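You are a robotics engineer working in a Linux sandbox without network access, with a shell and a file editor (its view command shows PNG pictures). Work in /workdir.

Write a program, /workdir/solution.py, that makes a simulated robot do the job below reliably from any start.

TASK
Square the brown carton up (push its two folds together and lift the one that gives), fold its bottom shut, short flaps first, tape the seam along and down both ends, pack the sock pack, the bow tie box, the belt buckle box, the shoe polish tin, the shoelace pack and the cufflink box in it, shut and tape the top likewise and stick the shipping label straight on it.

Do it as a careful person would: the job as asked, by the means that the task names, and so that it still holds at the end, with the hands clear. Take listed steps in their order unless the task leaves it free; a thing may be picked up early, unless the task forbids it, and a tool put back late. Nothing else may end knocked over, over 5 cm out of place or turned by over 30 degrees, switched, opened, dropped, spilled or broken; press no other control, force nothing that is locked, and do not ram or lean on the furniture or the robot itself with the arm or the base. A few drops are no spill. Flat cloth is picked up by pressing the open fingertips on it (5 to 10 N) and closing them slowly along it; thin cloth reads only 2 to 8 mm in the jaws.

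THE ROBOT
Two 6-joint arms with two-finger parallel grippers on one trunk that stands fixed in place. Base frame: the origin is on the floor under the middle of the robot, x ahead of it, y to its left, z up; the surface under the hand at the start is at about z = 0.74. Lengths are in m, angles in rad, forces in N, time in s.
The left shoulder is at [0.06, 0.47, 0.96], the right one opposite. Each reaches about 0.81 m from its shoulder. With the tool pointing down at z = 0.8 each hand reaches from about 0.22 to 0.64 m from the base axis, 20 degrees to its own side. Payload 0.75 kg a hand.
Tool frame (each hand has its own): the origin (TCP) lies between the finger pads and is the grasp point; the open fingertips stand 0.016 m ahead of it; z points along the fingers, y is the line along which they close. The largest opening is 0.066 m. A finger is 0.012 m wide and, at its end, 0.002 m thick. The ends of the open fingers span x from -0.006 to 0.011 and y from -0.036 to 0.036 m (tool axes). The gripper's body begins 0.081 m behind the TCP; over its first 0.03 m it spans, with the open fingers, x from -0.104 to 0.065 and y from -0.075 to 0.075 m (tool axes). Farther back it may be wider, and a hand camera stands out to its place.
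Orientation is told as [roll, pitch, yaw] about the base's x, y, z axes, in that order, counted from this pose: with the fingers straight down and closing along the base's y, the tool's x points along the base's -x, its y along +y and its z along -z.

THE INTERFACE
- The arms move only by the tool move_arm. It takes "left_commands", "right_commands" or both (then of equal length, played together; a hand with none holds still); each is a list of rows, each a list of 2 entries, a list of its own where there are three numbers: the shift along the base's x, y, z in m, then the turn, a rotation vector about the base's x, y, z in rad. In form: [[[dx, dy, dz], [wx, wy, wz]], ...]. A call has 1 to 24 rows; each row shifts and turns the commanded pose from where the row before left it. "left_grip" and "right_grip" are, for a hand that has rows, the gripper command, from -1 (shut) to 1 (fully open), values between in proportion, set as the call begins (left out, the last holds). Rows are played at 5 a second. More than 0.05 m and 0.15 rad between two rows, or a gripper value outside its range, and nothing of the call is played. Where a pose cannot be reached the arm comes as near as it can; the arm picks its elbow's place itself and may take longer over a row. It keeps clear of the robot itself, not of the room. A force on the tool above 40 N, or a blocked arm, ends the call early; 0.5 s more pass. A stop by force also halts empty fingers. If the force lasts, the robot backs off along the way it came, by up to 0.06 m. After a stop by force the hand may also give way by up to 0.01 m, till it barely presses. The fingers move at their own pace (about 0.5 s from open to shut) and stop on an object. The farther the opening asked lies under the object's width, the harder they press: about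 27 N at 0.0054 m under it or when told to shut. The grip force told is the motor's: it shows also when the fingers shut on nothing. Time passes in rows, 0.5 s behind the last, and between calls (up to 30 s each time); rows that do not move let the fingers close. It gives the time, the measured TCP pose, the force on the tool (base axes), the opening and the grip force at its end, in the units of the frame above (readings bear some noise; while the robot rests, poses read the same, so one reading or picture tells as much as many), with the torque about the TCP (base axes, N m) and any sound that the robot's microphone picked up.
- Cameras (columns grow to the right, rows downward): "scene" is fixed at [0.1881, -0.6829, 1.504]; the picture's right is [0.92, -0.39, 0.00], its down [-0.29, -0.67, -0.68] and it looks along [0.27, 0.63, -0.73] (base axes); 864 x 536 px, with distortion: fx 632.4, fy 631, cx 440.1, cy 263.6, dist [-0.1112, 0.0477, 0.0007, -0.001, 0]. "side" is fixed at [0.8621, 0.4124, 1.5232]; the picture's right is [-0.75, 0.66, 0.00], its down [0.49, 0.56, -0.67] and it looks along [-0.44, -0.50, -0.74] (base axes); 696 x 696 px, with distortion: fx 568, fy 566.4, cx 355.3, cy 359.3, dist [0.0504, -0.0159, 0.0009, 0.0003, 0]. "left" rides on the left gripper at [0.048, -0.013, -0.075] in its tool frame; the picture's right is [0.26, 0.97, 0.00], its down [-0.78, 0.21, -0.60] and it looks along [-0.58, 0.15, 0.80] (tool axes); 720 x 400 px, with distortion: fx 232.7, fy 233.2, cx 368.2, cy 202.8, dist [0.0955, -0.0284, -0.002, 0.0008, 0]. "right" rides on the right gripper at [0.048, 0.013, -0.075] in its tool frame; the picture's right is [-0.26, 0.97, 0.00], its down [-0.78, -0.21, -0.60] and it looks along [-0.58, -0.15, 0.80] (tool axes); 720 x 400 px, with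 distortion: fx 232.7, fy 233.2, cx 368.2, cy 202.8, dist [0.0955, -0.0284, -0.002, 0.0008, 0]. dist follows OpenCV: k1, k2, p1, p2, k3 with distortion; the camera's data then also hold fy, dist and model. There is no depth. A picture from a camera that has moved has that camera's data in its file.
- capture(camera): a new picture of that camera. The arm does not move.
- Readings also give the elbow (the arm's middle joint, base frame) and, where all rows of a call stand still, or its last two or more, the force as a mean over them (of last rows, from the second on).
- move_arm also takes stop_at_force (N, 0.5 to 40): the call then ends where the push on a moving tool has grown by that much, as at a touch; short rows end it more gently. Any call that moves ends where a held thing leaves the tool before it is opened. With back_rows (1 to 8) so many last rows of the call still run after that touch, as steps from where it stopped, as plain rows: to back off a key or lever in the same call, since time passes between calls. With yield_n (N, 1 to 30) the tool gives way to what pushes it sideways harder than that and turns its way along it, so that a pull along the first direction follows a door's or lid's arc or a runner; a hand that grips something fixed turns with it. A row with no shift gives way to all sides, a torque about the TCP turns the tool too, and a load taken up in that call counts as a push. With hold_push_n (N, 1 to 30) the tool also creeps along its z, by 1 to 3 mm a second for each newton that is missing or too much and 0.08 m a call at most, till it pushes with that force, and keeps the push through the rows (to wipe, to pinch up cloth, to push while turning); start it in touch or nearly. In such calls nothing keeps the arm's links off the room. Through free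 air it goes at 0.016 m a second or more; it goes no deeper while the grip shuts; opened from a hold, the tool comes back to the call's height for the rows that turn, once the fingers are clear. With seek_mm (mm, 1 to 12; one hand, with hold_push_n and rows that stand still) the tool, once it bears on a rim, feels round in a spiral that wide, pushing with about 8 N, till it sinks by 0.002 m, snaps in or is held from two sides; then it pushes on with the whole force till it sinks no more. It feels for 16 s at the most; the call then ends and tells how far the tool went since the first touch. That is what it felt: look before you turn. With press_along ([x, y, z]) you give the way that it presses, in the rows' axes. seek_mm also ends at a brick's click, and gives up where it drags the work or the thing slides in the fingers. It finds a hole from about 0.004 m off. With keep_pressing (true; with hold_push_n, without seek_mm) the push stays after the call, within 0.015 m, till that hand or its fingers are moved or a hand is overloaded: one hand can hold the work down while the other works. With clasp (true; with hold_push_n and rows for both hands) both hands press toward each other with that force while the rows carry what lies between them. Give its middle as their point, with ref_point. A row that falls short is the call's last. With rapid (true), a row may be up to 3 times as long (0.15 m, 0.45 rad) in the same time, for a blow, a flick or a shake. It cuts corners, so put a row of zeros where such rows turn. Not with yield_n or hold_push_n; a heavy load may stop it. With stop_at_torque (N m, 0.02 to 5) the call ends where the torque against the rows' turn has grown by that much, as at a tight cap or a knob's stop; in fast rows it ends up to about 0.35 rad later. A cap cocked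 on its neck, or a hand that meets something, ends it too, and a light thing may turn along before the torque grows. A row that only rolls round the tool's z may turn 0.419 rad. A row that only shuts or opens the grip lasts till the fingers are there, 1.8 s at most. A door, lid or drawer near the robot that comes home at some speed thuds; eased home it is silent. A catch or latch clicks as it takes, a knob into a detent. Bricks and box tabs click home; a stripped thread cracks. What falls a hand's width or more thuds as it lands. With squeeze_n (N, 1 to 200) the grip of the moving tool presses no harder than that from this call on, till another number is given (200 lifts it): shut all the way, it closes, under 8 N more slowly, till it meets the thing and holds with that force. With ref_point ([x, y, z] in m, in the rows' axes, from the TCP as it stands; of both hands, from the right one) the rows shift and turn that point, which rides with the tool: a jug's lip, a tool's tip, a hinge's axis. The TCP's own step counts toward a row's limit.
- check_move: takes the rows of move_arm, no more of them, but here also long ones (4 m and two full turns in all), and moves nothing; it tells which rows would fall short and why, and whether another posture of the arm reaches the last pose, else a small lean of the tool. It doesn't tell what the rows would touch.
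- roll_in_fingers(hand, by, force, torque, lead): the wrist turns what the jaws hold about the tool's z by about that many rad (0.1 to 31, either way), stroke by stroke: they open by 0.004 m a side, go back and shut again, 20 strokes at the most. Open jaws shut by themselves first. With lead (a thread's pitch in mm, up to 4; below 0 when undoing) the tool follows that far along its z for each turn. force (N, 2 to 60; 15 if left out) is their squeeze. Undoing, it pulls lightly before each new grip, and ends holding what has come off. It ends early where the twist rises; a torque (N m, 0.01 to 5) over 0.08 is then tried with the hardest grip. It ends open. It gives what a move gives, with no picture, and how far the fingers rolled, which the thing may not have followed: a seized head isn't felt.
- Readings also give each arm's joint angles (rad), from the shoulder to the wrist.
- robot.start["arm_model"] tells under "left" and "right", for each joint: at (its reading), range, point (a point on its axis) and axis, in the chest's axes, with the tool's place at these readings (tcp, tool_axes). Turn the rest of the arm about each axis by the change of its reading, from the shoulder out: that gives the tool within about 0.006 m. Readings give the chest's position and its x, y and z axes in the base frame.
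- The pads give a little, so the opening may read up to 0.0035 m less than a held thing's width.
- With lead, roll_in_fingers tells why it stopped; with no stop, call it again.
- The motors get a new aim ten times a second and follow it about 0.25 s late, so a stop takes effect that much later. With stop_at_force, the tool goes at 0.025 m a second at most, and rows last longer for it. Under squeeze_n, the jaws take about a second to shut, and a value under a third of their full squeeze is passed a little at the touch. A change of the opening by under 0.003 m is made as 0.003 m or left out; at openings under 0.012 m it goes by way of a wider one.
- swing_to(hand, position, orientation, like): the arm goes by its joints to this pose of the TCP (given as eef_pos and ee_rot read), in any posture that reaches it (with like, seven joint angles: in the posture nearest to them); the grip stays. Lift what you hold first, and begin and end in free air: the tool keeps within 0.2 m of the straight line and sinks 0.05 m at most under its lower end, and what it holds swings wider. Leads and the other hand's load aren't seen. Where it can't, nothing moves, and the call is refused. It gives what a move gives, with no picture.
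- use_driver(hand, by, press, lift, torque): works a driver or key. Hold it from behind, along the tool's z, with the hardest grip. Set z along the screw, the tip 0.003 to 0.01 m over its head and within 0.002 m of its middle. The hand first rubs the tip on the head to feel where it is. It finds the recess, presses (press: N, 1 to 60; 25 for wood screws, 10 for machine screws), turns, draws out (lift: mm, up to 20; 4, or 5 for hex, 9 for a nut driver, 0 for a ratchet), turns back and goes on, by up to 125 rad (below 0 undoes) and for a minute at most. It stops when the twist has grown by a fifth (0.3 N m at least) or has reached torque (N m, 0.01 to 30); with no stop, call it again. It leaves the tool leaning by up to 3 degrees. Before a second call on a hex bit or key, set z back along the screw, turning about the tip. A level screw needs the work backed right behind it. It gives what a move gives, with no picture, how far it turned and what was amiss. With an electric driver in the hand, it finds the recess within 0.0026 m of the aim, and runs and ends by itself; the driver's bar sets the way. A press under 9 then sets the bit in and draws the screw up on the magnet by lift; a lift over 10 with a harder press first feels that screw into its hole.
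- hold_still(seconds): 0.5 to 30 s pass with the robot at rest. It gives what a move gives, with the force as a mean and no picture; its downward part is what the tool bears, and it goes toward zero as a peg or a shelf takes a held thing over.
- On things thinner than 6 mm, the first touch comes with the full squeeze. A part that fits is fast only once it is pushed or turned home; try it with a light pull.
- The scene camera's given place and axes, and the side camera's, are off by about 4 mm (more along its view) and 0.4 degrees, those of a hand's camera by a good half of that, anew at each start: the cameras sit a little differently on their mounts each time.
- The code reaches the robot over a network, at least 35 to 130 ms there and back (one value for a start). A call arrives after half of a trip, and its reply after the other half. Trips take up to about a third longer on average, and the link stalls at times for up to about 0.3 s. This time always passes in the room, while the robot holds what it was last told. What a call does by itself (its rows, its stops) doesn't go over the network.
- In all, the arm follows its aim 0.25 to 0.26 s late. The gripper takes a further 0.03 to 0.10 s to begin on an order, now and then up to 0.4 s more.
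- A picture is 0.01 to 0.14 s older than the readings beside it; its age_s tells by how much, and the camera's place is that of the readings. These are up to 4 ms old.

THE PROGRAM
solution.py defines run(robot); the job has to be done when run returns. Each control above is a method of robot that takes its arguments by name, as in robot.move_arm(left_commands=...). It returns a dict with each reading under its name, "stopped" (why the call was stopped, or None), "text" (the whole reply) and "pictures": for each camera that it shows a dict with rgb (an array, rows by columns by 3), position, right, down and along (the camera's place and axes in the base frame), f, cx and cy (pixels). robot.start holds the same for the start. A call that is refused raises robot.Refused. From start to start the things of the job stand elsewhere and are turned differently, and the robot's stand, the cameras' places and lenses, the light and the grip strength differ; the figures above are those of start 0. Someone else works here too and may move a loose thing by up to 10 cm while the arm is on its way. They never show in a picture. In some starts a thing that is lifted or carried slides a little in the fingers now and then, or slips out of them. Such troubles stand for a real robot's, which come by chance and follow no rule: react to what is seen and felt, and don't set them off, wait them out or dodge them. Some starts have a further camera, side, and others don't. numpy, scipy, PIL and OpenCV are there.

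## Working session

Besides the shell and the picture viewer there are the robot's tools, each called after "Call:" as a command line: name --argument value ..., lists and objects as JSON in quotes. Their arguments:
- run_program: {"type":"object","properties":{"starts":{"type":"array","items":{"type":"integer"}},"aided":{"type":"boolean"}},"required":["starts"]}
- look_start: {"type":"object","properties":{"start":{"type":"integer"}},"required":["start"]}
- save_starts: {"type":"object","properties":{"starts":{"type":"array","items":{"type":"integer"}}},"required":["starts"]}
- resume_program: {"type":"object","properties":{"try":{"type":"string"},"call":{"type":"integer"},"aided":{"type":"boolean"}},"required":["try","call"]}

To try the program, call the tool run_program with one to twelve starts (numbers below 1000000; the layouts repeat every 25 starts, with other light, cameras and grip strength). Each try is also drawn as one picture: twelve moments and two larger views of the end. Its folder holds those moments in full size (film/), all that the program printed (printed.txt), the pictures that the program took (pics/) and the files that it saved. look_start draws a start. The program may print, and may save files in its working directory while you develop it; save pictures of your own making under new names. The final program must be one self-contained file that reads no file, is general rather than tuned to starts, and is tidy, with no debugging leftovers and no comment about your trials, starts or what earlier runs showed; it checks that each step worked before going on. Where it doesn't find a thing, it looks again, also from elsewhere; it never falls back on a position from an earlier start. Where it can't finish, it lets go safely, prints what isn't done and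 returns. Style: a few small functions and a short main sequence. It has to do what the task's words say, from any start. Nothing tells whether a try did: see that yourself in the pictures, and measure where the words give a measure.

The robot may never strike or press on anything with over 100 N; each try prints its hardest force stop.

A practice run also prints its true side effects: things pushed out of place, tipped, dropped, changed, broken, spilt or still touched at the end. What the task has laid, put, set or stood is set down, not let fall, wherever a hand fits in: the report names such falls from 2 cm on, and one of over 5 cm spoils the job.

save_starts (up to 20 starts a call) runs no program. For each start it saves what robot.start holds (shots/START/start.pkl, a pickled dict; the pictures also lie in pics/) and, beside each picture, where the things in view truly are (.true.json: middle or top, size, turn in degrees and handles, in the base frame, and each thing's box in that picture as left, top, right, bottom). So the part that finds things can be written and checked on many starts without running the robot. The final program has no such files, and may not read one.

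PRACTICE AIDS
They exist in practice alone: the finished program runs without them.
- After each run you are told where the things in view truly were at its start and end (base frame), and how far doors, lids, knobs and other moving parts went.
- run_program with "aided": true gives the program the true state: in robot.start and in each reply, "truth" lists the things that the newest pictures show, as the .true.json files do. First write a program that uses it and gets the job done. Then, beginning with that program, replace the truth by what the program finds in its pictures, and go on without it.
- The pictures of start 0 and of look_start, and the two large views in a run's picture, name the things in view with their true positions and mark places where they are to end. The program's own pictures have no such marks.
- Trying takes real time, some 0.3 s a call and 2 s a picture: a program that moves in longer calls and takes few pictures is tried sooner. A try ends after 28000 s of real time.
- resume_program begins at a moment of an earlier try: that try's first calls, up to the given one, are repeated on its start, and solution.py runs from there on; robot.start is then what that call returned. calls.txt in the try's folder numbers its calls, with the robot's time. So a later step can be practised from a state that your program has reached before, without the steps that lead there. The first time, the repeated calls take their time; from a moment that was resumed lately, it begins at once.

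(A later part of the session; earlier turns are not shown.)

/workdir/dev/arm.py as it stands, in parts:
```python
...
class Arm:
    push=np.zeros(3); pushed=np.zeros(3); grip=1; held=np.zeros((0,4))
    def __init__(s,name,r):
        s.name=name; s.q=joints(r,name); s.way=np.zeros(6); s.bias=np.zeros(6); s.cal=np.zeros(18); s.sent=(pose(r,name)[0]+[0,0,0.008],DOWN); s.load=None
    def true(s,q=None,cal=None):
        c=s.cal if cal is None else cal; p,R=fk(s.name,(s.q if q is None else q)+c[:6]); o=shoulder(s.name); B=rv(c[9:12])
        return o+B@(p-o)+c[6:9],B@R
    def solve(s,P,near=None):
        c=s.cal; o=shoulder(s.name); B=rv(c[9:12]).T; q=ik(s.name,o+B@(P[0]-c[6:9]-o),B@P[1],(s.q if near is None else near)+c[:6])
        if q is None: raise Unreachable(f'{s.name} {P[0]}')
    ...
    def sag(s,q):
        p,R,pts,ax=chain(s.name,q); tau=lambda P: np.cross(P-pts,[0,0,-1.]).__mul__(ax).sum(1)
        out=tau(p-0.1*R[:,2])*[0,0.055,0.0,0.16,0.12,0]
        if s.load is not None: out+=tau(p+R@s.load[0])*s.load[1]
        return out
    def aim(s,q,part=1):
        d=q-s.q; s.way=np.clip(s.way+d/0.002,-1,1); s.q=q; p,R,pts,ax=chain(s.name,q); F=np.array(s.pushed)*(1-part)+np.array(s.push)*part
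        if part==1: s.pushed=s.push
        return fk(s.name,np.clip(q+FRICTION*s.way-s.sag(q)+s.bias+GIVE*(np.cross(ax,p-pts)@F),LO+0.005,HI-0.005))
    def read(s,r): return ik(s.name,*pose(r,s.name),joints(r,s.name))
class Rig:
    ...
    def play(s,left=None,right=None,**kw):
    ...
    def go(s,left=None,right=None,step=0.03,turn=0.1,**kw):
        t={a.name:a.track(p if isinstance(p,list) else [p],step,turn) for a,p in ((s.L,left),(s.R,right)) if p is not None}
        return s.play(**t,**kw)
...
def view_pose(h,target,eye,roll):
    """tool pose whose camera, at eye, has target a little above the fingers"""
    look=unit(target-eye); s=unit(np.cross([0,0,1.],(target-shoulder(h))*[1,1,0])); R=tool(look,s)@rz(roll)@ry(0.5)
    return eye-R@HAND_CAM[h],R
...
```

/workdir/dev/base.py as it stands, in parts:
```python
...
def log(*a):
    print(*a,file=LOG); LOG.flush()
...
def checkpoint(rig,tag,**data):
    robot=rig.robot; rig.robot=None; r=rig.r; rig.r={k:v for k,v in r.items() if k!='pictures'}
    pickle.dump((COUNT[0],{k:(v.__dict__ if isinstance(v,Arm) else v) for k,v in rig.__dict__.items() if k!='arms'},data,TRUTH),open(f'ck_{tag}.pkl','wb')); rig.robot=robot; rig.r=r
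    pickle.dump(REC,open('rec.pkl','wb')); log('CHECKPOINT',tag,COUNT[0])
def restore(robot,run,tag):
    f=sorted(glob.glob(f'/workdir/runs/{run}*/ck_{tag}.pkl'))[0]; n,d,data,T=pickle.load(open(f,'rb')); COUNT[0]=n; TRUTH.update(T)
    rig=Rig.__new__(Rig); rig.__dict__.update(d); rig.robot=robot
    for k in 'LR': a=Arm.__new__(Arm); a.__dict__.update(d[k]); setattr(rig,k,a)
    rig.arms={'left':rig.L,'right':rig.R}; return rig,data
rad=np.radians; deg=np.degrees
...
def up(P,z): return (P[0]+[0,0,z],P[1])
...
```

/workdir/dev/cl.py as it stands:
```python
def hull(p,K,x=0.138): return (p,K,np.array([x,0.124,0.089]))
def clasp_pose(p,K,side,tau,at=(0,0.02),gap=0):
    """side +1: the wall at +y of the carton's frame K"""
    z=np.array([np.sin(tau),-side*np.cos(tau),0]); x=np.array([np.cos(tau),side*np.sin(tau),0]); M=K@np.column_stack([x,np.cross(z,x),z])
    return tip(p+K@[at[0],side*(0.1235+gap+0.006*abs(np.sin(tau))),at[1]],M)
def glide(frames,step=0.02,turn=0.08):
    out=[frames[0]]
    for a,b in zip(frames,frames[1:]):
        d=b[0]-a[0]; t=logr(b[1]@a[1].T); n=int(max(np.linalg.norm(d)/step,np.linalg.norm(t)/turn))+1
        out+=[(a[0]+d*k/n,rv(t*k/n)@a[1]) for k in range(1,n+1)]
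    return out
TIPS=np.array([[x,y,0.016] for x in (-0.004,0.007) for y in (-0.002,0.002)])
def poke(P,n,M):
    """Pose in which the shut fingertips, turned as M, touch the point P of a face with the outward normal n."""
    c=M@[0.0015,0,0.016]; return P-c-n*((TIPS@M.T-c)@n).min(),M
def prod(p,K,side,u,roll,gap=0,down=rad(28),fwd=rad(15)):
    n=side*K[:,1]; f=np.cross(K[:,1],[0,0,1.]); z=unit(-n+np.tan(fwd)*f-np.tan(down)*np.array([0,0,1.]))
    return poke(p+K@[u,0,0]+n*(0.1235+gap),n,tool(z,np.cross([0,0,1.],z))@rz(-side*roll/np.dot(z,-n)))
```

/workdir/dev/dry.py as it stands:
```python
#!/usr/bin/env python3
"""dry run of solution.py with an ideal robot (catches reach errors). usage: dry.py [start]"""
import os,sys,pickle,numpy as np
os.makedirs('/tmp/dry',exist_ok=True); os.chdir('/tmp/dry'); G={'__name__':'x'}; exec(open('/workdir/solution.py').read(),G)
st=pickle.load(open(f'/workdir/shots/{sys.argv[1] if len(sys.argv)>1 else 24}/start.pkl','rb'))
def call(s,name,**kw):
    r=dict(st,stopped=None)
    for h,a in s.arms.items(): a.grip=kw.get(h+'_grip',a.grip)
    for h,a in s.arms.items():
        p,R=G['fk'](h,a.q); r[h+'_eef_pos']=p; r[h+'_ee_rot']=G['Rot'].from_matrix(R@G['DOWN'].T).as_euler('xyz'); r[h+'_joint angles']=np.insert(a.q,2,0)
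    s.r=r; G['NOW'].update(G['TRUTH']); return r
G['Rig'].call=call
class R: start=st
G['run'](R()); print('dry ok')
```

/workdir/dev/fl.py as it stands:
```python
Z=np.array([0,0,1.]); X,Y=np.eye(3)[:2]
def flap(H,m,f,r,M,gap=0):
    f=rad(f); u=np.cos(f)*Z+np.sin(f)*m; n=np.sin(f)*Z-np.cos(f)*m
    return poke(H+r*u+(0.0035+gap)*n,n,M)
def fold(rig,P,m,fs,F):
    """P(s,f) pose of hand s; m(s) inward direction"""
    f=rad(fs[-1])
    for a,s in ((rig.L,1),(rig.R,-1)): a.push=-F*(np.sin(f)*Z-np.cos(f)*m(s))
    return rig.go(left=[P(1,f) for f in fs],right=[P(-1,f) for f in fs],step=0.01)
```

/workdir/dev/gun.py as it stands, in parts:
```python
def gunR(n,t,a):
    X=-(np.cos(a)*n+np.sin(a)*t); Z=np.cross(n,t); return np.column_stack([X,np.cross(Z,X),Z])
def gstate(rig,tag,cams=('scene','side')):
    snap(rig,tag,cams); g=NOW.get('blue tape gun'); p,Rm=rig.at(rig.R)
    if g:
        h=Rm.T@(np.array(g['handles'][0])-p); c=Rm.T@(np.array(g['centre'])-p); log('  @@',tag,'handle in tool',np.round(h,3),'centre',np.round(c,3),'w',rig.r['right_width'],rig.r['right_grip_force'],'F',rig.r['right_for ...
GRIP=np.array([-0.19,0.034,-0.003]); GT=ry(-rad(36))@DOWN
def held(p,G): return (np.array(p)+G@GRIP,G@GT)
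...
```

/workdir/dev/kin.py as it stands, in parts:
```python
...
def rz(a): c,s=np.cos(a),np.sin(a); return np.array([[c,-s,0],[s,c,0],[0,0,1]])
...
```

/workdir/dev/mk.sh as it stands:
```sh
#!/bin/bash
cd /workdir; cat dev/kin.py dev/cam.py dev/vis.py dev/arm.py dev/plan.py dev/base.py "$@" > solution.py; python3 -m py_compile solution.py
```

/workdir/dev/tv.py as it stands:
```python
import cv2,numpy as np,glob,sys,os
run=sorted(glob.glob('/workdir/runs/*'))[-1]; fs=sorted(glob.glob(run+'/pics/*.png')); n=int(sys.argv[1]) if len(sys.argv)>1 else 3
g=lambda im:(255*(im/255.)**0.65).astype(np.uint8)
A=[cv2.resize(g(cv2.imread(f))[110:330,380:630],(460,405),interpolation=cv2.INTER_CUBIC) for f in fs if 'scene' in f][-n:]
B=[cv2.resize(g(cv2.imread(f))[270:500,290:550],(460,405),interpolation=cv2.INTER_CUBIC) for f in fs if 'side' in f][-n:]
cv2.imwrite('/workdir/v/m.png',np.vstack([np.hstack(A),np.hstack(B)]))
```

Call:
resume_program --try "040_start24" --call 161 --aided true

```text
start 24: the program ran to its end; ended at 279 s after 24 calls; force stops 0; side effects: prize carton back bottom is still touched; prize carton front bottom is still touched; tape gun is still touched; picture: runs/043_start24/film.png
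truly, at the start (base frame, m): brown carton middle [0.43, -0.035, 0.742], turned -90.0 degrees; sock pack middle [0.289, 0.184, 0.759], turned 62.0 degrees; brown carton inside top [0.383, -0.035, 0.828], turned -90.0 degrees; bow tie box middle [0.507, 0.162, 0.753], turned 92.0 degrees; belt buckle box middle [0.39, 0.277, 0.752], turned -87.0 degrees; shoe polish tin middle [0.467, 0.264, 0.751], turned 97.0 degrees; shoelace pack middle [0.601, 0.116, 0.75], turned -1.0 degrees; cufflink box middle [0.305, 0.275, 0.755], turned -95.0 degrees; shipping label middle [0.59, 0.225, 0.815], turned -90.0 degrees; small sail middle [0.355, 0.381, 0.779], turned -90.0 degrees; small sail middle [0.355, 0.436, 0.779], turned -90.0 degrees; topmast middle [0.49, 0.355, 0.783], turned -70.0 degrees; brown carton front bottom flap middle [0.334, -0.035, 0.742], turned to 0.0 degrees (shut 90.0, open 0.0); brown carton back bottom flap middle [0.334, -0.205, 0.752], turned to 0.0 degrees (shut 90.0, open 0.0); brown carton left bottom flap middle [0.338, 0.0, 0.749], turned to 0.0 degrees (shut 90.0, open 0.0); brown carton back wall middle [0.43, -0.205, 0.752], turned to 178.0 degrees (shut 90.0, open 0.0)
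truly, at the end (base frame, m): brown carton middle [0.31, -0.076, 0.879], turned -92.0 degrees; sock pack middle [0.289, 0.184, 0.759], turned 62.0 degrees; brown carton inside top [0.397, -0.079, 0.926], turned -92.0 degrees; bow tie box middle [0.507, 0.163, 0.753], turned 92.0 degrees; belt buckle box middle [0.39, 0.277, 0.752], turned -87.0 degrees; shoe polish tin middle [0.467, 0.264, 0.751], turned 97.0 degrees; shoelace pack middle [0.603, 0.117, 0.75], turned -2.0 degrees; cufflink box middle [0.305, 0.275, 0.755], turned -95.0 degrees; shipping label middle [0.59, 0.225, 0.815], turned -90.0 degrees; brown carton left bottom flap middle [0.398, -0.003, 0.926], turned to 92.8 degrees (shut 90.0, open 0.0); blue tape gun middle [0.388, -0.156, 1.126], turned -21.0 degrees; brown carton left wall middle [0.401, 0.04, 0.879], turned to 87.9 degrees (shut 90.0, open 0.0); brown carton front bottom flap middle [0.353, -0.077, 0.932], turned to 90.3 degrees (shut 90.0, open 0.0); brown carton back bottom flap middle [0.44, -0.086, 0.932], turned to 90.3 degrees (shut 90.0, open 0.0); brown carton back wall middle [0.483, -0.087, 0.879], turned to 92.1 degrees (shut 90.0, open 0.0); brown carton left top flap middle [0.401, 0.04, 0.786], turned to 0.0 degrees (shut 90.0, open 0.0)
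truly, parts that move: brown carton front bottom flap turns from 90 (shut) to 0 (open) degrees: 0 at the start, 0 to 90.3 on the way, 90.3 at the end; brown carton back bottom flap turns from 90 (shut) to 0 (open) degrees: 0 at the start, 0 to 90.3 on the way, 90.3 at the end; brown carton left bottom flap turns from 90 (shut) to 0 (open) degrees: 0 at the start, 0 to 92.9 on the way, 92.8 at the end; brown carton back wall turns from 90 (shut) to 0 (open) degrees: 178 at the start, 92 to 178 on the way, 92.1 at the end; brown carton left wall turns from 90 (shut) to 0 (open) degrees: 87.9 at the start, 87.9 to 88 on the way, 87.9 at the end; brown carton left top flap turns from 90 (shut) to 0 (open) degrees: 0 at the start, 0 to 0 on the way, 0 at the end; brown carton right bottom flap turns from 90 (shut) to 0 (open) degrees: 90.1 at the start, 90.1 to 90.1 on the way, 90.1 at the end
```

```bash
cd /workdir; W=100 dev/lg ' r at|!!|@@|## ' | tail -42; python3 dev/tv.py
```

```text
162 r at [ 0.377 -0.267 1.048] err [ 1 -2 -2] rot [-6 0 1] F [1.5,0.1,0.8] w 0.0217 q [ 0.97 -0.25 2
163 r at [ 0.377 -0.251 1.048] err [-1 -1 -1] rot [-2 -5 3] F [-3.4,-7.3,-5.0] w 0.0217 q [ 1.01 -0.
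164 r at [ 0.377 -0.248 1.049] err [-1 2 0] rot [-3 -6 10] F [-1.2,-5.2,-3.8] w 0.0217 q [ 1.01 -0.2
165 r at [ 0.374 -0.247 1.064] err [-3 3 0] rot [-4 -5 26] F [0.9,-1.3,-10.9] w 0.0217 q [ 1.02 -0.2
!! F 5
166 r at [ 0.374 -0.247 1.065] err [-3 3 1] rot [-2 -7 24] F [0.4,-0.7,-7.6] w 0.0217 q [ 1.02 -0.23
167 r at [ 0.374 -0.246 1.076] err [-3 4 -2] rot [-8 -5 32] F [1.3,-1.2,-10.4] w 0.0217 q [ 1.02 -0.
!! F 7
168 r at [ 0.374 -0.246 1.078] err [-3 4 1] rot [-6 -6 30] F [-0.6,-5.2,-10.2] w 0.0217 q [ 1.02 -0.
169 r at [ 0.374 -0.244 1.089] err [-3 6 -3] rot [-12 -2 37] F [1.9,-1.7,-10.8] w 0.0218 q [ 1.02 -0
!! F 9
170 r at [ 0.373 -0.243 1.091] err [-4 7 -1] rot [-9 -4 39] F [-0.1,-1.0,-8.9] w 0.0218 q [ 1.02 -0.
171 r at [ 0.372 -0.242 1.103] err [-5 8 -2] rot [-6 -2 49] F [1.2,-4.1,-10.6] w 0.0218 q [ 1.02 -0.
!! F 11
 ## 173 up ([0.31,-0.076,0.879],-92.0,90) inside [0.397,-0.079,0.926] | wall . 87.9 | bot 90.2 92.9 
 @@ up handle in tool [ 0.032 -0.002 -0.029] centre [-0.04 0.018 0.031] w 0.0218 28.2 F [1.2,-4.1,-1
174 r at [ 0.373 -0.245 1.141] err [-4 5 0] rot [ 6 -4 27] F [0.8,0.5,-9.6] w 0.0218 q [ 1.02 -0.27 
175 r at [ 0.381 -0.227 1.139] err [ 2 -2 -1] rot [ 5 -4 1] F [-2.9,-6.8,-8.6] w 0.0218 q [ 1.04 -0.
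 ## 177 over ([0.31,-0.076,0.879],-92.0,90) inside [0.397,-0.079,0.926] | wall . 87.9 | bot 90.3 92.
 @@ over handle in tool [ 0.032 -0.002 -0.029] centre [-0.039 0.018 0.031] w 0.0218 28.1 F [-2.9,-6.
178 r at [ 0.382 -0.218 1.139] err [ 3 -3 3] rot [ 6 -13 -2] F [-3.9,-7.0,-4.1] w 0.0218 q [ 1.05 -0
 !! ['heard: rip']
179 r at [ 0.384 -0.198 1.139] err [ 4 -3 3] rot [ 0 -15 0] F [-2.1,-7.6,-4.2] w 0.0218 q [ 1.08 -0.
180 r at [ 0.384 -0.177 1.138] err [ 3 -2 3] rot [ -3 -12 1] F [-2.4,-8.4,-4.1] w 0.0218 q [ 1.11 -0
181 r at [ 0.384 -0.159 1.138] err [ 2 -4 3] rot [ 0 -17 -4] F [-2.4,-9.3,-3.3] w 0.0218 q [ 1.13 0.
182 r at [ 0.387 -0.138 1.138] err [ 4 -3 3] rot [ 7 -12 -6] F [-3.0,-8.7,-5.7] w 0.0218 q [ 1.14 0.
183 r at [ 0.385 -0.137 1.175] err [ 1 -2 1] rot [-4 -6 8] F [-3.9,-8.2,-10.0] w 0.0218 q [ 1.15 0.0
 ## 185 top ([0.31,-0.076,0.879],-92.0,90) inside [0.397,-0.079,0.926] | wall . 87.9 | bot 90.3 92.8
 @@ top handle in tool [ 0.033 -0.001 -0.028] centre [-0.038 0.018 0.032] w 0.0218 28.0 F [-3.9,-8.2
```

View /workdir/v/m.png

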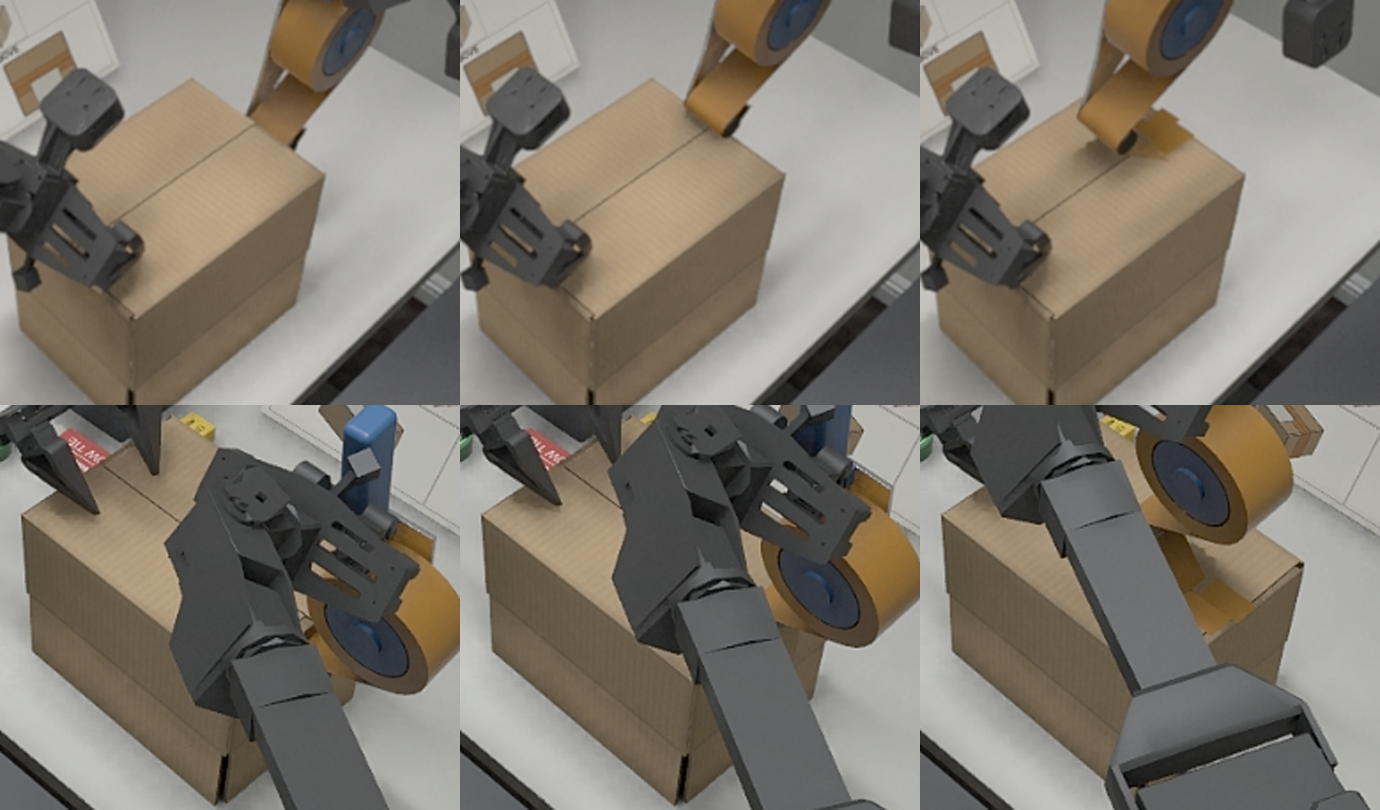

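```bash
cd /workdir; python3 - <<'E'
s=open('dev/arm.py').read()
s=s.replace("push=np.zeros(3); pushed=np.zeros(3); grip=1;","push=np.zeros(3); pushed=np.zeros(3); lever=np.zeros(3); grip=1;")
s=s.replace("GIVE*(np.cross(ax,p-pts)@F)","GIVE*(np.cross(ax,p+R@s.lever-pts)@F)")
s=s.replace("out+=tau(p+R@s.load[0])*s.load[1]","out+=tau(p+R@s.load[0])*s.load[1]*GIVE")
open('dev/arm.py','w').write(s)
E
cat >> dev/gun.py <<'E'
def ingun(a): a.lever=-GRIP@GT; a.load=((np.array([-0.11,0.045,0])-GRIP)@GT,3.0); a.push=a.pushed=np.zeros(3)
E
cat > dev/e17.py <<'E'
def run(robot):
    rig,d=restore(robot,'040','ready'); L,R=rig.L,rig.R; K=rz(rad(-3)); o=np.array([0.397,-0.081,0.9345]); t=K[:,1]; ingun(R)
    Q=lambda s,h,a=0:held(o+t*s+Z*h-0.014*X,gunR(Z,t,rad(a)))
    rig.go(right=Q(-0.15,-0.075),step=0.008); rig.go(right=Q(-0.133,-0.075),step=0.008); h=-0.075
    for F in (3,5,7,9):
        R.push=F*t; L.push=-13*Z-0.7*F*t; rig.play(right=[R.q]*3,left=[L.q]*3); h+=0.014; rig.go(right=Q(-0.133,h),step=0.005); log('!! F',F)
    gstate(rig,'up',['side','scene']); R.push=2*t; L.push=-13*Z; rig.go(right=Q(-0.135,0.017),left=L.true(),step=0.008)
    R.push=0*Z; rig.go(right=[Q(-0.125,0.02),Q(-0.11,0.015)],step=0.005); gstate(rig,'over',['side','scene']); R.push=-4*Z
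    for s in (-0.1,-0.08,-0.06,-0.04,-0.02): rig.go(right=Q(s,0.011),step=0.008)
    R.push=0*Z;  rig.go(right=Q(-0.02,0.05),step=0.008); gstate(rig,'top',['side','scene']); checkpoint(rig,'top')
E
dev/mk.sh dev/cl.py dev/gun.py dev/fl.py dev/e17.py; python3 dev/dry.py 2>&1 | tail -3
```

```text
dry ok
```

Call:
resume_program --try "040_start24" --call 161 --aided true

```text
start 24: the program ran to its end; ended at 279 s after 24 calls; force stops 0; side effects: prize carton back bottom is still touched; prize carton front bottom is still touched; tape gun is still touched; picture: runs/044_start24/film.png
truly, at the start (base frame, m): brown carton middle [0.43, -0.035, 0.742], turned -90.0 degrees; sock pack middle [0.289, 0.184, 0.759], turned 62.0 degrees; brown carton inside top [0.383, -0.035, 0.828], turned -90.0 degrees; bow tie box middle [0.507, 0.162, 0.753], turned 92.0 degrees; belt buckle box middle [0.39, 0.277, 0.752], turned -87.0 degrees; shoe polish tin middle [0.467, 0.264, 0.751], turned 97.0 degrees; shoelace pack middle [0.601, 0.116, 0.75], turned -1.0 degrees; cufflink box middle [0.305, 0.275, 0.755], turned -95.0 degrees; shipping label middle [0.59, 0.225, 0.815], turned -90.0 degrees; small sail middle [0.355, 0.381, 0.779], turned -90.0 degrees; small sail middle [0.355, 0.436, 0.779], turned -90.0 degrees; topmast middle [0.49, 0.355, 0.783], turned -70.0 degrees; brown carton front bottom flap middle [0.334, -0.035, 0.742], turned to 0.0 degrees (shut 90.0, open 0.0); brown carton back bottom flap middle [0.334, -0.205, 0.752], turned to 0.0 degrees (shut 90.0, open 0.0); brown carton left bottom flap middle [0.338, 0.0, 0.749], turned to 0.0 degrees (shut 90.0, open 0.0); brown carton back wall middle [0.43, -0.205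, 0.752], turned to 178.0 degrees (shut 90.0, open 0.0)
truly, at the end (base frame, m): brown carton middle [0.31, -0.076, 0.879], turned -92.0 degrees; sock pack middle [0.289, 0.184, 0.759], turned 62.0 degrees; brown carton inside top [0.396, -0.079, 0.926], turned -92.0 degrees; bow tie box middle [0.507, 0.163, 0.753], turned 92.0 degrees; belt buckle box middle [0.39, 0.277, 0.752], turned -87.0 degrees; shoe polish tin middle [0.467, 0.264, 0.751], turned 97.0 degrees; shoelace pack middle [0.603, 0.117, 0.75], turned -2.0 degrees; cufflink box middle [0.305, 0.275, 0.755], turned -95.0 degrees; shipping label middle [0.59, 0.225, 0.815], turned -90.0 degrees; brown carton left bottom flap middle [0.398, -0.003, 0.926], turned to 92.8 degrees (shut 90.0, open 0.0); brown carton left wall middle [0.4, 0.04, 0.879], turned to 87.9 degrees (shut 90.0, open 0.0); blue tape gun middle [0.387, -0.154, 1.123], turned -19.0 degrees; brown carton front bottom flap middle [0.353, -0.077, 0.932], turned to 90.3 degrees (shut 90.0, open 0.0); brown carton back bottom flap middle [0.44, -0.086, 0.932], turned to 90.3 degrees (shut 90.0, open 0.0); brown carton back wall middle [0.483, -0.087, 0.879], turned to 92.1 degrees (shut 90.0, open 0.0); brown carton left top flap middle [0.4, 0.04, 0.786], turned to 0.0 degrees (shut 90.0, open 0.0)
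truly, parts that move: brown carton front bottom flap turns from 90 (shut) to 0 (open) degrees: 0 at the start, 0 to 90.3 on the way, 90.3 at the end; brown carton back bottom flap turns from 90 (shut) to 0 (open) degrees: 0 at the start, 0 to 90.3 on the way, 90.3 at the end; brown carton left bottom flap turns from 90 (shut) to 0 (open) degrees: 0 at the start, 0 to 92.9 on the way, 92.8 at the end; brown carton back wall turns from 90 (shut) to 0 (open) degrees: 178 at the start, 92.1 to 178 on the way, 92.1 at the end; brown carton left wall turns from 90 (shut) to 0 (open) degrees: 87.9 at the start, 87.9 to 87.9 on the way, 87.9 at the end; brown carton left top flap turns from 90 (shut) to 0 (open) degrees: 0 at the start, 0 to 0 on the way, 0 at the end; brown carton right bottom flap turns from 90 (shut) to 0 (open) degrees: 90.1 at the start, 90.1 to 90.1 on the way, 90.1 at the end
```

```bash
cd /workdir; W=100 dev/lg ' r at|!!|@@|## ' | tail -42; python3 dev/tv.py
```

```text
162 r at [ 0.377 -0.267 1.047] err [ 0 -2 -3] rot [-7 0 -1] F [1.1,0.3,0.9] w 0.0217 q [ 0.98 -0.25 
163 r at [ 0.378 -0.249 1.049] err [ 0 -1 0] rot [-2 -4 4] F [-3.4,-7.5,-5.5] w 0.0217 q [ 1.01 -0.2
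164 r at [ 0.378 -0.249 1.05 ] err [ 0 -1 0] rot [ 0 -6 1] F [-2.0,-5.5,-4.4] w 0.0217 q [ 1.01 -0.2
165 r at [ 0.376 -0.249 1.064] err [-2 -1 0] rot [ 3 -5 14] F [1.0,-1.5,-11.4] w 0.0217 q [ 1.01 -0.
!! F 3
166 r at [ 0.376 -0.249 1.066] err [-2 -1 2] rot [ 8 -5 12] F [0.4,-4.6,-9.3] w 0.0217 q [ 1.01 -0.2
167 r at [ 0.376 -0.248 1.078] err [-2 0 1] rot [10 -4 12] F [0.0,-3.3,-10.9] w 0.0217 q [ 1.01 -0.2
!! F 5
168 r at [ 0.374 -0.246 1.081] err [-3 2 3] rot [15 -5 13] F [-0.4,-4.2,-8.3] w 0.0218 q [ 1.02 -0.2
169 r at [ 0.375 -0.245 1.091] err [-2 3 0] rot [16 -4 16] F [1.6,-3.6,-11.2] w 0.0218 q [ 1.02 -0.2
!! F 7
170 r at [ 0.373 -0.244 1.094] err [-4 4 3] rot [26 -6 18] F [-0.4,-1.7,-9.0] w 0.0221 q [ 1.02 -0.2
 !! ['heard: rip']
171 r at [ 0.372 -0.243 1.107] err [-5 5 2] rot [26 -3 22] F [0.5,-3.7,-10.5] w 0.0221 q [ 1.02 -0.2
 !! ['heard: rip']
!! F 9
 ## 173 up ([0.31,-0.076,0.879],-92.0,90) inside [0.397,-0.079,0.926] | wall . 87.9 | bot 90.2 92.9 
 @@ up handle in tool [ 0.031 -0.003 -0.029] centre [-0.039 0.02 0.031] w 0.0221 28.0 F [0.5,-3.7,-1
174 r at [ 0.375 -0.249 1.143] err [-2 1 2] rot [20 -5 7] F [-1.7,1.3,-9.4] w 0.0218 q [ 1.01 -0.28 
175 r at [ 0.38 -0.227 1.139] err [ 1 -3 0] rot [ 3 -6 2] F [-2.1,-7.5,-8.1] w 0.0218 q [ 1.04 -0.2 
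 ## 177 over ([0.31,-0.076,0.879],-92.0,90) inside [0.397,-0.079,0.926] | wall . 87.9 | bot 90.3 92.
 @@ over handle in tool [ 0.031 -0.001 -0.029] centre [-0.039 0.019 0.032] w 0.0218 27.6 F [-2.1,-7.
178 r at [ 0.383 -0.218 1.139] err [ 4 -3 4] rot [ 1 -14 -6] F [-2.1,-5.6,1.0] w 0.0218 q [ 1.05 -0.
 !! ['heard: rip']
179 r at [ 0.384 -0.199 1.139] err [ 4 -4 4] rot [ -2 -19 -3] F [-2.0,-6.4,-0.6] w 0.0218 q [ 1.08 -
 !! ['heard: rip']
180 r at [ 0.385 -0.178 1.139] err [ 4 -3 4] rot [ -6 -19 -3] F [-2.1,-7.9,-1.0] w 0.0218 q [ 1.11 -
 !! ['heard: rip']
181 r at [ 0.385 -0.159 1.139] err [ 3 -4 3] rot [ -2 -19 -2] F [-1.9,-8.6,0.3] w 0.0218 q [ 1.13 0.
 !! ['heard: rip']
182 r at [ 0.388 -0.139 1.139] err [ 5 -4 3] rot [ 0 -16 -4] F [-2.5,-8.1,-2.4] w 0.0218 q [ 1.14 0.
 !! ['heard: rip']
183 r at [ 0.384 -0.136 1.172] err [ 0 -1 -2] rot [-1 -6 9] F [-3.1,-6.1,-9.7] w 0.0218 q [ 1.15 0.0
 ## 185 top ([0.31,-0.076,0.879],-92.0,90) inside [0.396,-0.079,0.926] | wall . 87.9 | bot 90.3 92.8
 @@ top handle in tool [ 0.032 -0.002 -0.028] centre [-0.038 0.018 0.032] w 0.0218 28.0 F [-3.1,-6.1
```

View /workdir/v/m.png

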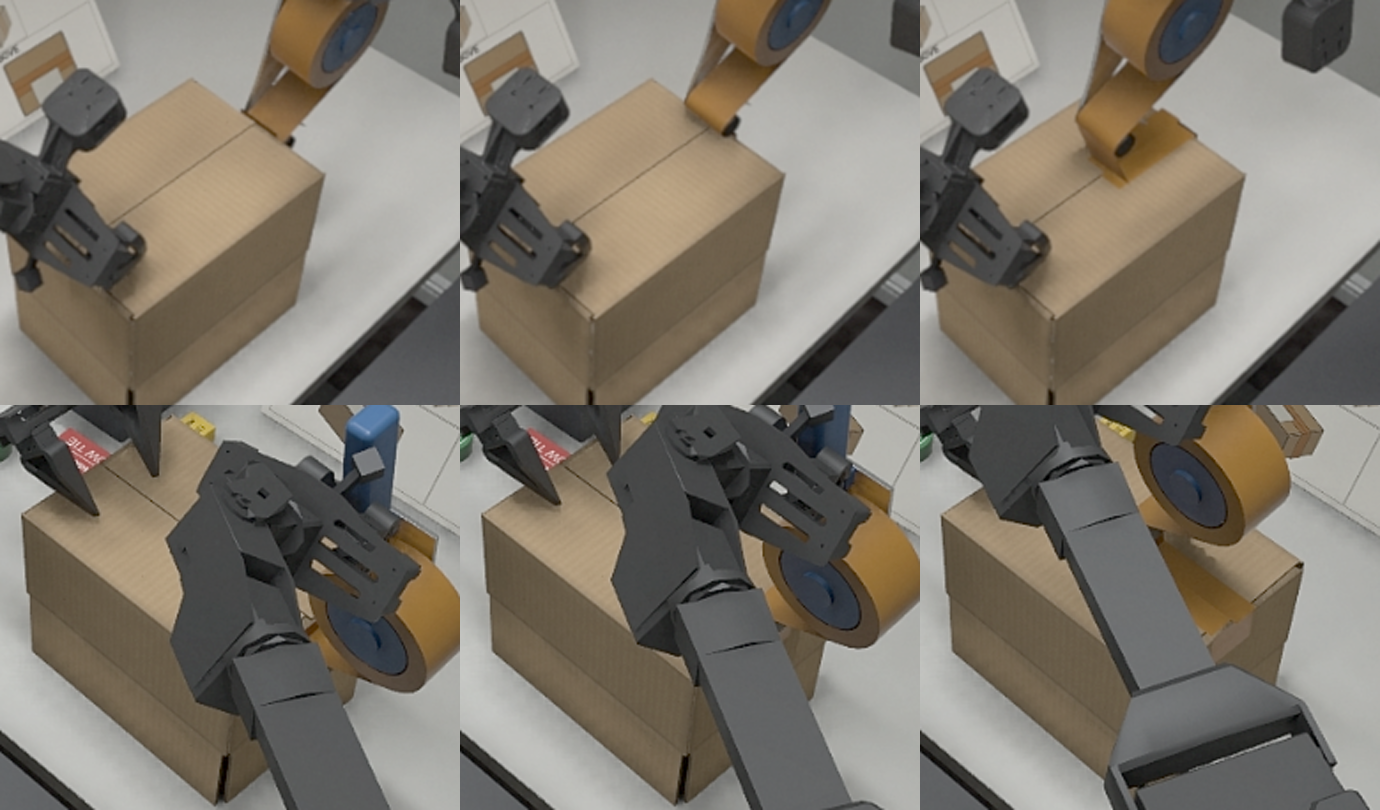

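```bash
cd /workdir; cat > dev/e17.py <<'E'
def run(robot):
    rig,d=restore(robot,'044','top'); L,R=rig.L,rig.R; K=rz(rad(-3)); o=np.array([0.397,-0.081,0.9345]); t=K[:,1]
    Q=lambda s,h,a=0:held(o+t*s+Z*h-0.014*X,gunR(Z,t,rad(a)))
    L.push=0*Z; rig.go(left=up(L.true(),0.06)); gstate(rig,'free',['side','scene'])
    P=view_pose('left',o-0.03*Y+0.03*Z,o+[-0.13,0.1,0.08],0); rig.go(left=P); gstate(rig,'free',['left'])
    for h in (0.08,0.12,0.16):
        rig.go(right=Q(-0.03,h,-10),step=0.008); gstate(rig,h,['side','scene','left'])
E
dev/mk.sh dev/cl.py dev/gun.py dev/fl.py dev/e17.py; python3 dev/dry.py 2>&1 | tail -3
```

```text
dry ok
```

Call:
resume_program --try "044_start24" --call 185 --aided true

```text
start 24: the program ran to its end; ended at 289 s after 17 calls; force stops 0; side effects: tape gun is still touched; picture: runs/045_start24/film.png
truly, at the start (base frame, m): brown carton middle [0.43, -0.035, 0.742], turned -90.0 degrees; sock pack middle [0.289, 0.184, 0.759], turned 62.0 degrees; brown carton inside top [0.383, -0.035, 0.828], turned -90.0 degrees; bow tie box middle [0.507, 0.162, 0.753], turned 92.0 degrees; belt buckle box middle [0.39, 0.277, 0.752], turned -87.0 degrees; shoe polish tin middle [0.467, 0.264, 0.751], turned 97.0 degrees; shoelace pack middle [0.601, 0.116, 0.75], turned -1.0 degrees; cufflink box middle [0.305, 0.275, 0.755], turned -95.0 degrees; shipping label middle [0.59, 0.225, 0.815], turned -90.0 degrees; small sail middle [0.355, 0.381, 0.779], turned -90.0 degrees; small sail middle [0.355, 0.436, 0.779], turned -90.0 degrees; topmast middle [0.49, 0.355, 0.783], turned -70.0 degrees; brown carton front bottom flap middle [0.334, -0.035, 0.742], turned to 0.0 degrees (shut 90.0, open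 0.0); brown carton back bottom flap middle [0.334, -0.205, 0.752], turned to 0.0 degrees (shut 90.0, open 0.0); brown carton left bottom flap middle [0.338, 0.0, 0.749], turned to 0.0 degrees (shut 90.0, open 0.0); brown carton back wall middle [0.43, -0.205, 0.752], turned to 178.0 degrees (shut 90.0, open 0.0)
truly, at the end (base frame, m): brown carton middle [0.308, -0.072, 0.879], turned -91.0 degrees; sock pack middle [0.289, 0.184, 0.759], turned 62.0 degrees; brown carton inside top [0.394, -0.074, 0.926], turned -91.0 degrees; bow tie box middle [0.507, 0.163, 0.753], turned 92.0 degrees; belt buckle box middle [0.39, 0.277, 0.752], turned -87.0 degrees; shoe polish tin middle [0.467, 0.264, 0.751], turned 97.0 degrees; shoelace pack middle [0.603, 0.117, 0.75], turned -2.0 degrees; cufflink box middle [0.305, 0.275, 0.755], turned -95.0 degrees; shipping label middle [0.59, 0.225, 0.815], turned -90.0 degrees; blue tape gun middle [0.387, -0.19, 1.223], turned 53.0 degrees; brown carton front bottom flap middle [0.351, -0.073, 0.932], turned to 90.3 degrees (shut 90.0, open 0.0); brown carton left bottom flap middle [0.395, 0.002, 0.926], turned to 92.8 degrees (shut 90.0, open 0.0); brown carton back bottom flap middle [0.438, -0.081, 0.932], turned to 90.3 degrees (shut 90.0, open 0.0); brown carton right bottom flap middle [0.394, -0.155, 0.928], turned to 90.8 degrees (shut 90.0, open 0.0); brown carton left wall middle [0.398, 0.045, 0.879], turned to 87.9 degrees (shut 90.0, open 0.0); brown carton back wall middle [0.481, -0.082, 0.879], turned to 92.1 degrees (shut 90.0, open 0.0)
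truly, parts that move: brown carton front bottom flap turns from 90 (shut) to 0 (open) degrees: 0 at the start, 0 to 90.3 on the way, 90.3 at the end; brown carton back bottom flap turns from 90 (shut) to 0 (open) degrees: 0 at the start, 0 to 90.3 on the way, 90.3 at the end; brown carton left bottom flap turns from 90 (shut) to 0 (open) degrees: 0 at the start, 0 to 92.9 on the way, 92.8 at the end; brown carton back wall turns from 90 (shut) to 0 (open) degrees: 178 at the start, 92.1 to 178 on the way, 92.1 at the end; brown carton left wall turns from 90 (shut) to 0 (open) degrees: 87.9 at the start, 87.9 to 87.9 on the way, 87.9 at the end; brown carton left top flap turns from 90 (shut) to 0 (open) degrees: 0 at the start, 0 to 0 on the way, 0 at the end; brown carton right bottom flap turns from 90 (shut) to 0 (open) degrees: 90.1 at the start, 90.1 to 90.8 on the way, 90.8 at the end
```

```bash
cd /workdir; W=130 dev/lg ' r at|!!|## ' | tail -42; python3 dev/tv.py
```

```text
 ## 188 free ([0.308,-0.072,0.879],-91.0,90) inside [0.394,-0.074,0.926] | wall . 87.9 | bot 90.3 92.8 90.3 90.8 | top . . . . | g
 ## 190 free ([0.308,-0.072,0.879],-91.0,90) inside [0.394,-0.074,0.926] | wall . 87.9 | bot 90.3 92.8 90.3 90.8 | top . . . . | g
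191 r at [ 0.381 -0.18 1.197] err [ 0 -2 1] rot [ 6 -7 2] F [4.4,8.8,1.4] w 0.0218 q [ 1.08 -0.11 1.53 -0.88 1.21 -1.83]
 ## 194 0.08 ([0.308,-0.072,0.879],-91.0,90) inside [0.394,-0.074,0.926] | wall . 87.9 | bot 90.3 92.8 90.3 90.8 | top . . . . | g
195 r at [ 0.382 -0.18 1.235] err [ 1 -2 0] rot [ 2 -8 5] F [-5.4,-7.3,-12.9] w 0.0218 q [ 1.08 -0.08 1.36 -0.84 1.3 -1.94]
 !! ['heard: snap']
 ## 198 0.12 ([0.308,-0.072,0.879],-91.0,90) inside [0.394,-0.074,0.926] | wall . 87.9 | bot 90.3 92.8 90.3 90.8 | top . . . . | g
199 r at [ 0.383 -0.18 1.276] err [ 2 -3 0] rot [-2 -9 -2] F [-3.7,-7.8,-13.1] w 0.0218 q [ 1.08 -0.02 1.14 -0.83 1.41 -2.05]
 ## 202 0.16 ([0.308,-0.072,0.879],-91.0,90) inside [0.394,-0.074,0.926] | wall . 87.9 | bot 90.3 92.8 90.3 90.8 | top . . . . | g
```

View /workdir/v/m.png

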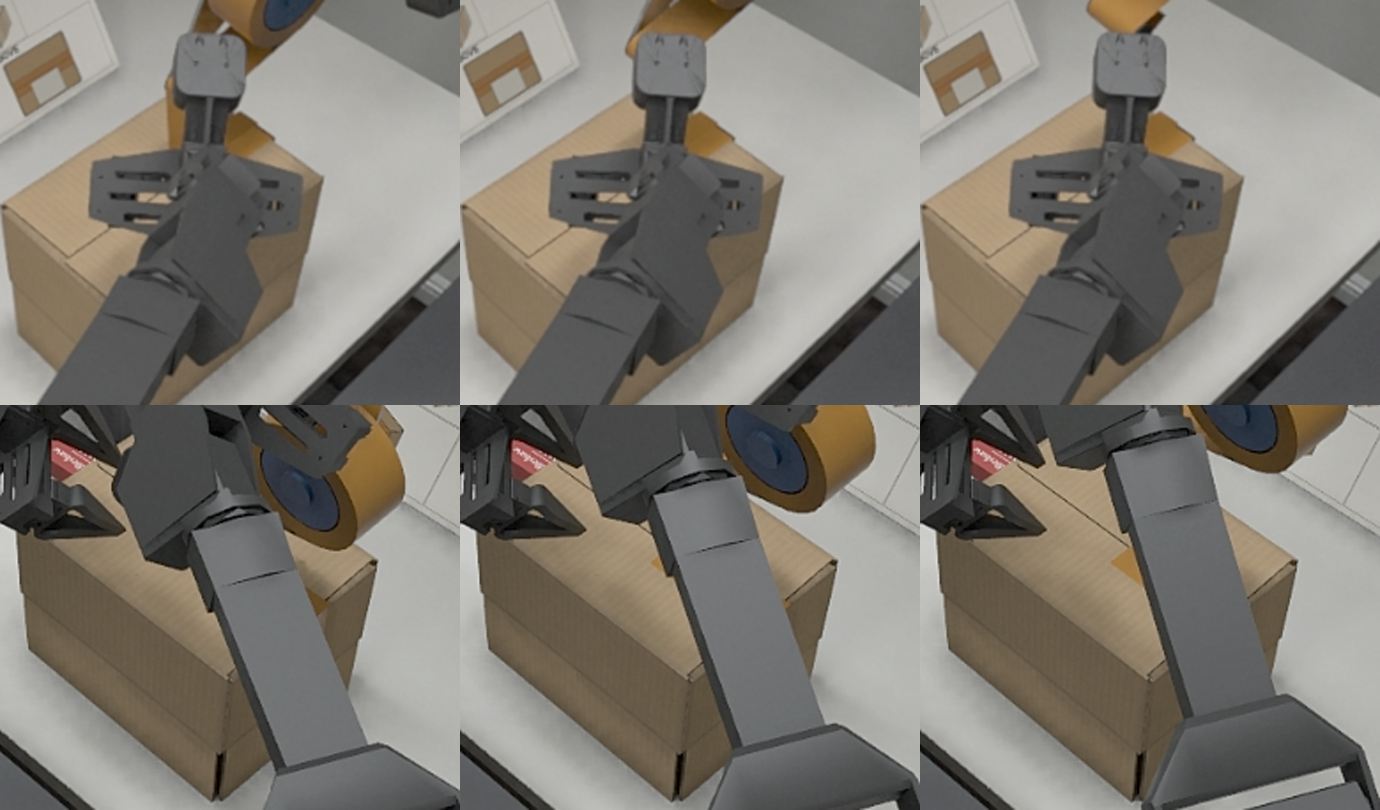

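```bash
cd /workdir; cat > dev/e17.py <<'E'
def run(robot):
    rig,d=restore(robot,'044','top'); L,R=rig.L,rig.R; K=rz(rad(-3)); o=np.array([0.397,-0.081,0.9345]); t=K[:,1]
    Q=lambda s,h,a=0:held(o+t*s+Z*h-0.014*X,gunR(Z,t,rad(a)))
    R.push=-4*Z; rig.go(right=Q(-0.02,0.011),step=0.008)
    for a in (-10,-20,-26,-32,-38,-44): rig.go(right=Q(-0.02,0.011,a),step=0.008); log('!! lean',a)
    gstate(rig,'cut',['side','scene']); R.push=0*Z
    for h in (0.03,0.05,0.07,0.09,0.11): rig.go(right=Q(-0.02,h,-30),step=0.008); log('!! h',h)
    rig.go(right=Q(-0.35,0.11,0)); gstate(rig,'away',['side','scene','right'])
E
dev/mk.sh dev/cl.py dev/gun.py dev/fl.py dev/e17.py; python3 dev/dry.py 2>&1 | tail -3
```

```text
dry ok
```

Call:
resume_program --try "044_start24" --call 185 --aided true

```text
start 24: the program ran to its end; ended at 298 s after 18 calls; force stops 0; side effects: prize carton back bottom is still touched; prize carton front bottom is still touched; tape gun is still touched; picture: runs/046_start24/film.png
truly, at the start (base frame, m): brown carton middle [0.43, -0.035, 0.742], turned -90.0 degrees; sock pack middle [0.289, 0.184, 0.759], turned 62.0 degrees; brown carton inside top [0.383, -0.035, 0.828], turned -90.0 degrees; bow tie box middle [0.507, 0.162, 0.753], turned 92.0 degrees; belt buckle box middle [0.39, 0.277, 0.752], turned -87.0 degrees; shoe polish tin middle [0.467, 0.264, 0.751], turned 97.0 degrees; shoelace pack middle [0.601, 0.116, 0.75], turned -1.0 degrees; cufflink box middle [0.305, 0.275, 0.755], turned -95.0 degrees; shipping label middle [0.59, 0.225, 0.815], turned -90.0 degrees; small sail middle [0.355, 0.381, 0.779], turned -90.0 degrees; small sail middle [0.355, 0.436, 0.779], turned -90.0 degrees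; topmast middle [0.49, 0.355, 0.783], turned -70.0 degrees; brown carton front bottom flap middle [0.334, -0.035, 0.742], turned to 0.0 degrees (shut 90.0, open 0.0); brown carton back bottom flap middle [0.334, -0.205, 0.752], turned to 0.0 degrees (shut 90.0, open 0.0); brown carton left bottom flap middle [0.338, 0.0, 0.749], turned to 0.0 degrees (shut 90.0, open 0.0); brown carton back wall middle [0.43, -0.205, 0.752], turned to 178.0 degrees (shut 90.0, open 0.0)
truly, at the end (base frame, m): brown carton middle [0.309, -0.076, 0.879], turned -92.0 degrees; sock pack middle [0.289, 0.184, 0.759], turned 62.0 degrees; brown carton inside top [0.395, -0.079, 0.926], turned -92.0 degrees; bow tie box middle [0.507, 0.163, 0.753], turned 92.0 degrees; belt buckle box middle [0.39, 0.277, 0.752], turned -87.0 degrees; shoe polish tin middle [0.467, 0.264, 0.751], turned 97.0 degrees; shoelace pack middle [0.603, 0.117, 0.75], turned -2.0 degrees; cufflink box middle [0.305, 0.275, 0.755], turned -95.0 degrees; shipping label middle [0.59, 0.225, 0.815], turned -90.0 degrees; brown carton left bottom flap middle [0.396, -0.003, 0.926], turned to 92.8 degrees (shut 90.0, open 0.0); blue tape gun middle [0.358, -0.481, 1.189], turned -7.0 degrees; brown carton left wall middle [0.399, 0.04, 0.879], turned to 87.9 degrees (shut 90.0, open 0.0); brown carton front bottom flap middle [0.352, -0.077, 0.932], turned to 90.3 degrees (shut 90.0, open 0.0); brown carton back bottom flap middle [0.439, -0.086, 0.932], turned to 90.3 degrees (shut 90.0, open 0.0); brown carton back wall middle [0.482, -0.087, 0.879], turned to 92.1 degrees (shut 90.0, open 0.0); brown carton left top flap middle [0.399, 0.04, 0.786], turned to 0.0 degrees (shut 90.0, open 0.0)
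truly, parts that move: brown carton front bottom flap turns from 90 (shut) to 0 (open) degrees: 0 at the start, 0 to 90.3 on the way, 90.3 at the end; brown carton back bottom flap turns from 90 (shut) to 0 (open) degrees: 0 at the start, 0 to 90.3 on the way, 90.3 at the end; brown carton left bottom flap turns from 90 (shut) to 0 (open) degrees: 0 at the start, 0 to 92.8 on the way, 92.8 at the end; brown carton back wall turns from 90 (shut) to 0 (open) degrees: 178 at the start, 92.1 to 178 on the way, 92.1 at the end; brown carton left wall turns from 90 (shut) to 0 (open) degrees: 87.9 at the start, 87.9 to 87.9 on the way, 87.9 at the end; brown carton left top flap turns from 90 (shut) to 0 (open) degrees: 0 at the start, 0 to 0 on the way, 0 at the end
```

```bash
cd /workdir; W=110 dev/lg ' r at|!!' | tail -42; python3 dev/tv.py 2
```

```text
186 r at [ 0.384 -0.137 1.138] err [ 1 -2 3] rot [ 6 -17 2] F [4.1,8.6,5.0] w 0.0218 q [ 1.15 0.07 1.51 -0.98 
187 r at [ 0.382 -0.171 1.13 ] err [ 1 -4 3] rot [ 11 -12 -5] F [3.2,6.2,5.7] w 0.0218 q [ 1.09 -0.09 1.73 -0.
!! lean -10
188 r at [ 0.38 -0.202 1.116] err [ 0 -4 4] rot [ 10 -17 1] F [3.4,5.2,3.7] w 0.0217 q [ 1.02 -0.24 1.95 -0.99
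!! lean -20
189 r at [ 0.378 -0.219 1.105] err [-1 -4 4] rot [ 12 -13 -3] F [3.5,5.3,4.5] w 0.0217 q [ 0.97 -0.31 2.07 -1.
!! lean -26
190 r at [ 0.377 -0.233 1.09 ] err [-1 -3 1] rot [10 -7 0] F [3.3,5.2,2.7] w 0.0217 q [ 0.92 -0.37 2.19 -1.07 
!! lean -32
191 r at [ 0.376 -0.247 1.074] err [-1 -2 0] rot [10 -6 -2] F [2.8,5.9,1.7] w 0.0218 q [ 0.86 -0.41 2.3 -1.2 0
!! lean -38
192 r at [ 0.376 -0.262 1.066] err [-1 -5 7] rot [ 10 -20 -3] F [2.1,1.9,7.5] w 0.0218 q [ 0.79 -0.45 2.4 -1.4
!! lean -44
195 r at [ 0.376 -0.227 1.108] err [-2 -2 -4] rot [-4 -3 7] F [-3.2,-6.2,-9.3] w 0.0217 q [ 0.94 -0.35 2.1 -0.
!! h 0.03
196 r at [ 0.375 -0.226 1.132] err [-3 0 0] rot [ 5 -4 18] F [-0.2,2.5,-10.4] w 0.0217 q [ 0.94 -0.37 2.04 -0.
!! h 0.05
197 r at [ 0.377 -0.227 1.151] err [-2 -2 -1] rot [ 8 -5 6] F [2.2,1.0,-9.7] w 0.0217 q [ 0.94 -0.37 1.98 -0.8
!! h 0.07
198 r at [ 0.377 -0.228 1.172] err [-2 -3 0] rot [ 6 -6 2] F [-0.4,-1.8,-9.9] w 0.0217 q [ 0.94 -0.37 1.91 -0.
!! h 0.09
199 r at [ 0.377 -0.226 1.189] err [-1 -1 -4] rot [ 0 -4 10] F [-3.3,-6.9,-11.0] w 0.0217 q [ 0.94 -0.36 1.84 
 !! ['heard: snap']
!! h 0.11
200 r at [ 0.362 -0.468 1.237] err [-4 -3 3] rot [ -3 -14 -7] F [0.7,1.5,-9.3] w 0.0217 q [ 0.18 -0.67 1.83 -0
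```

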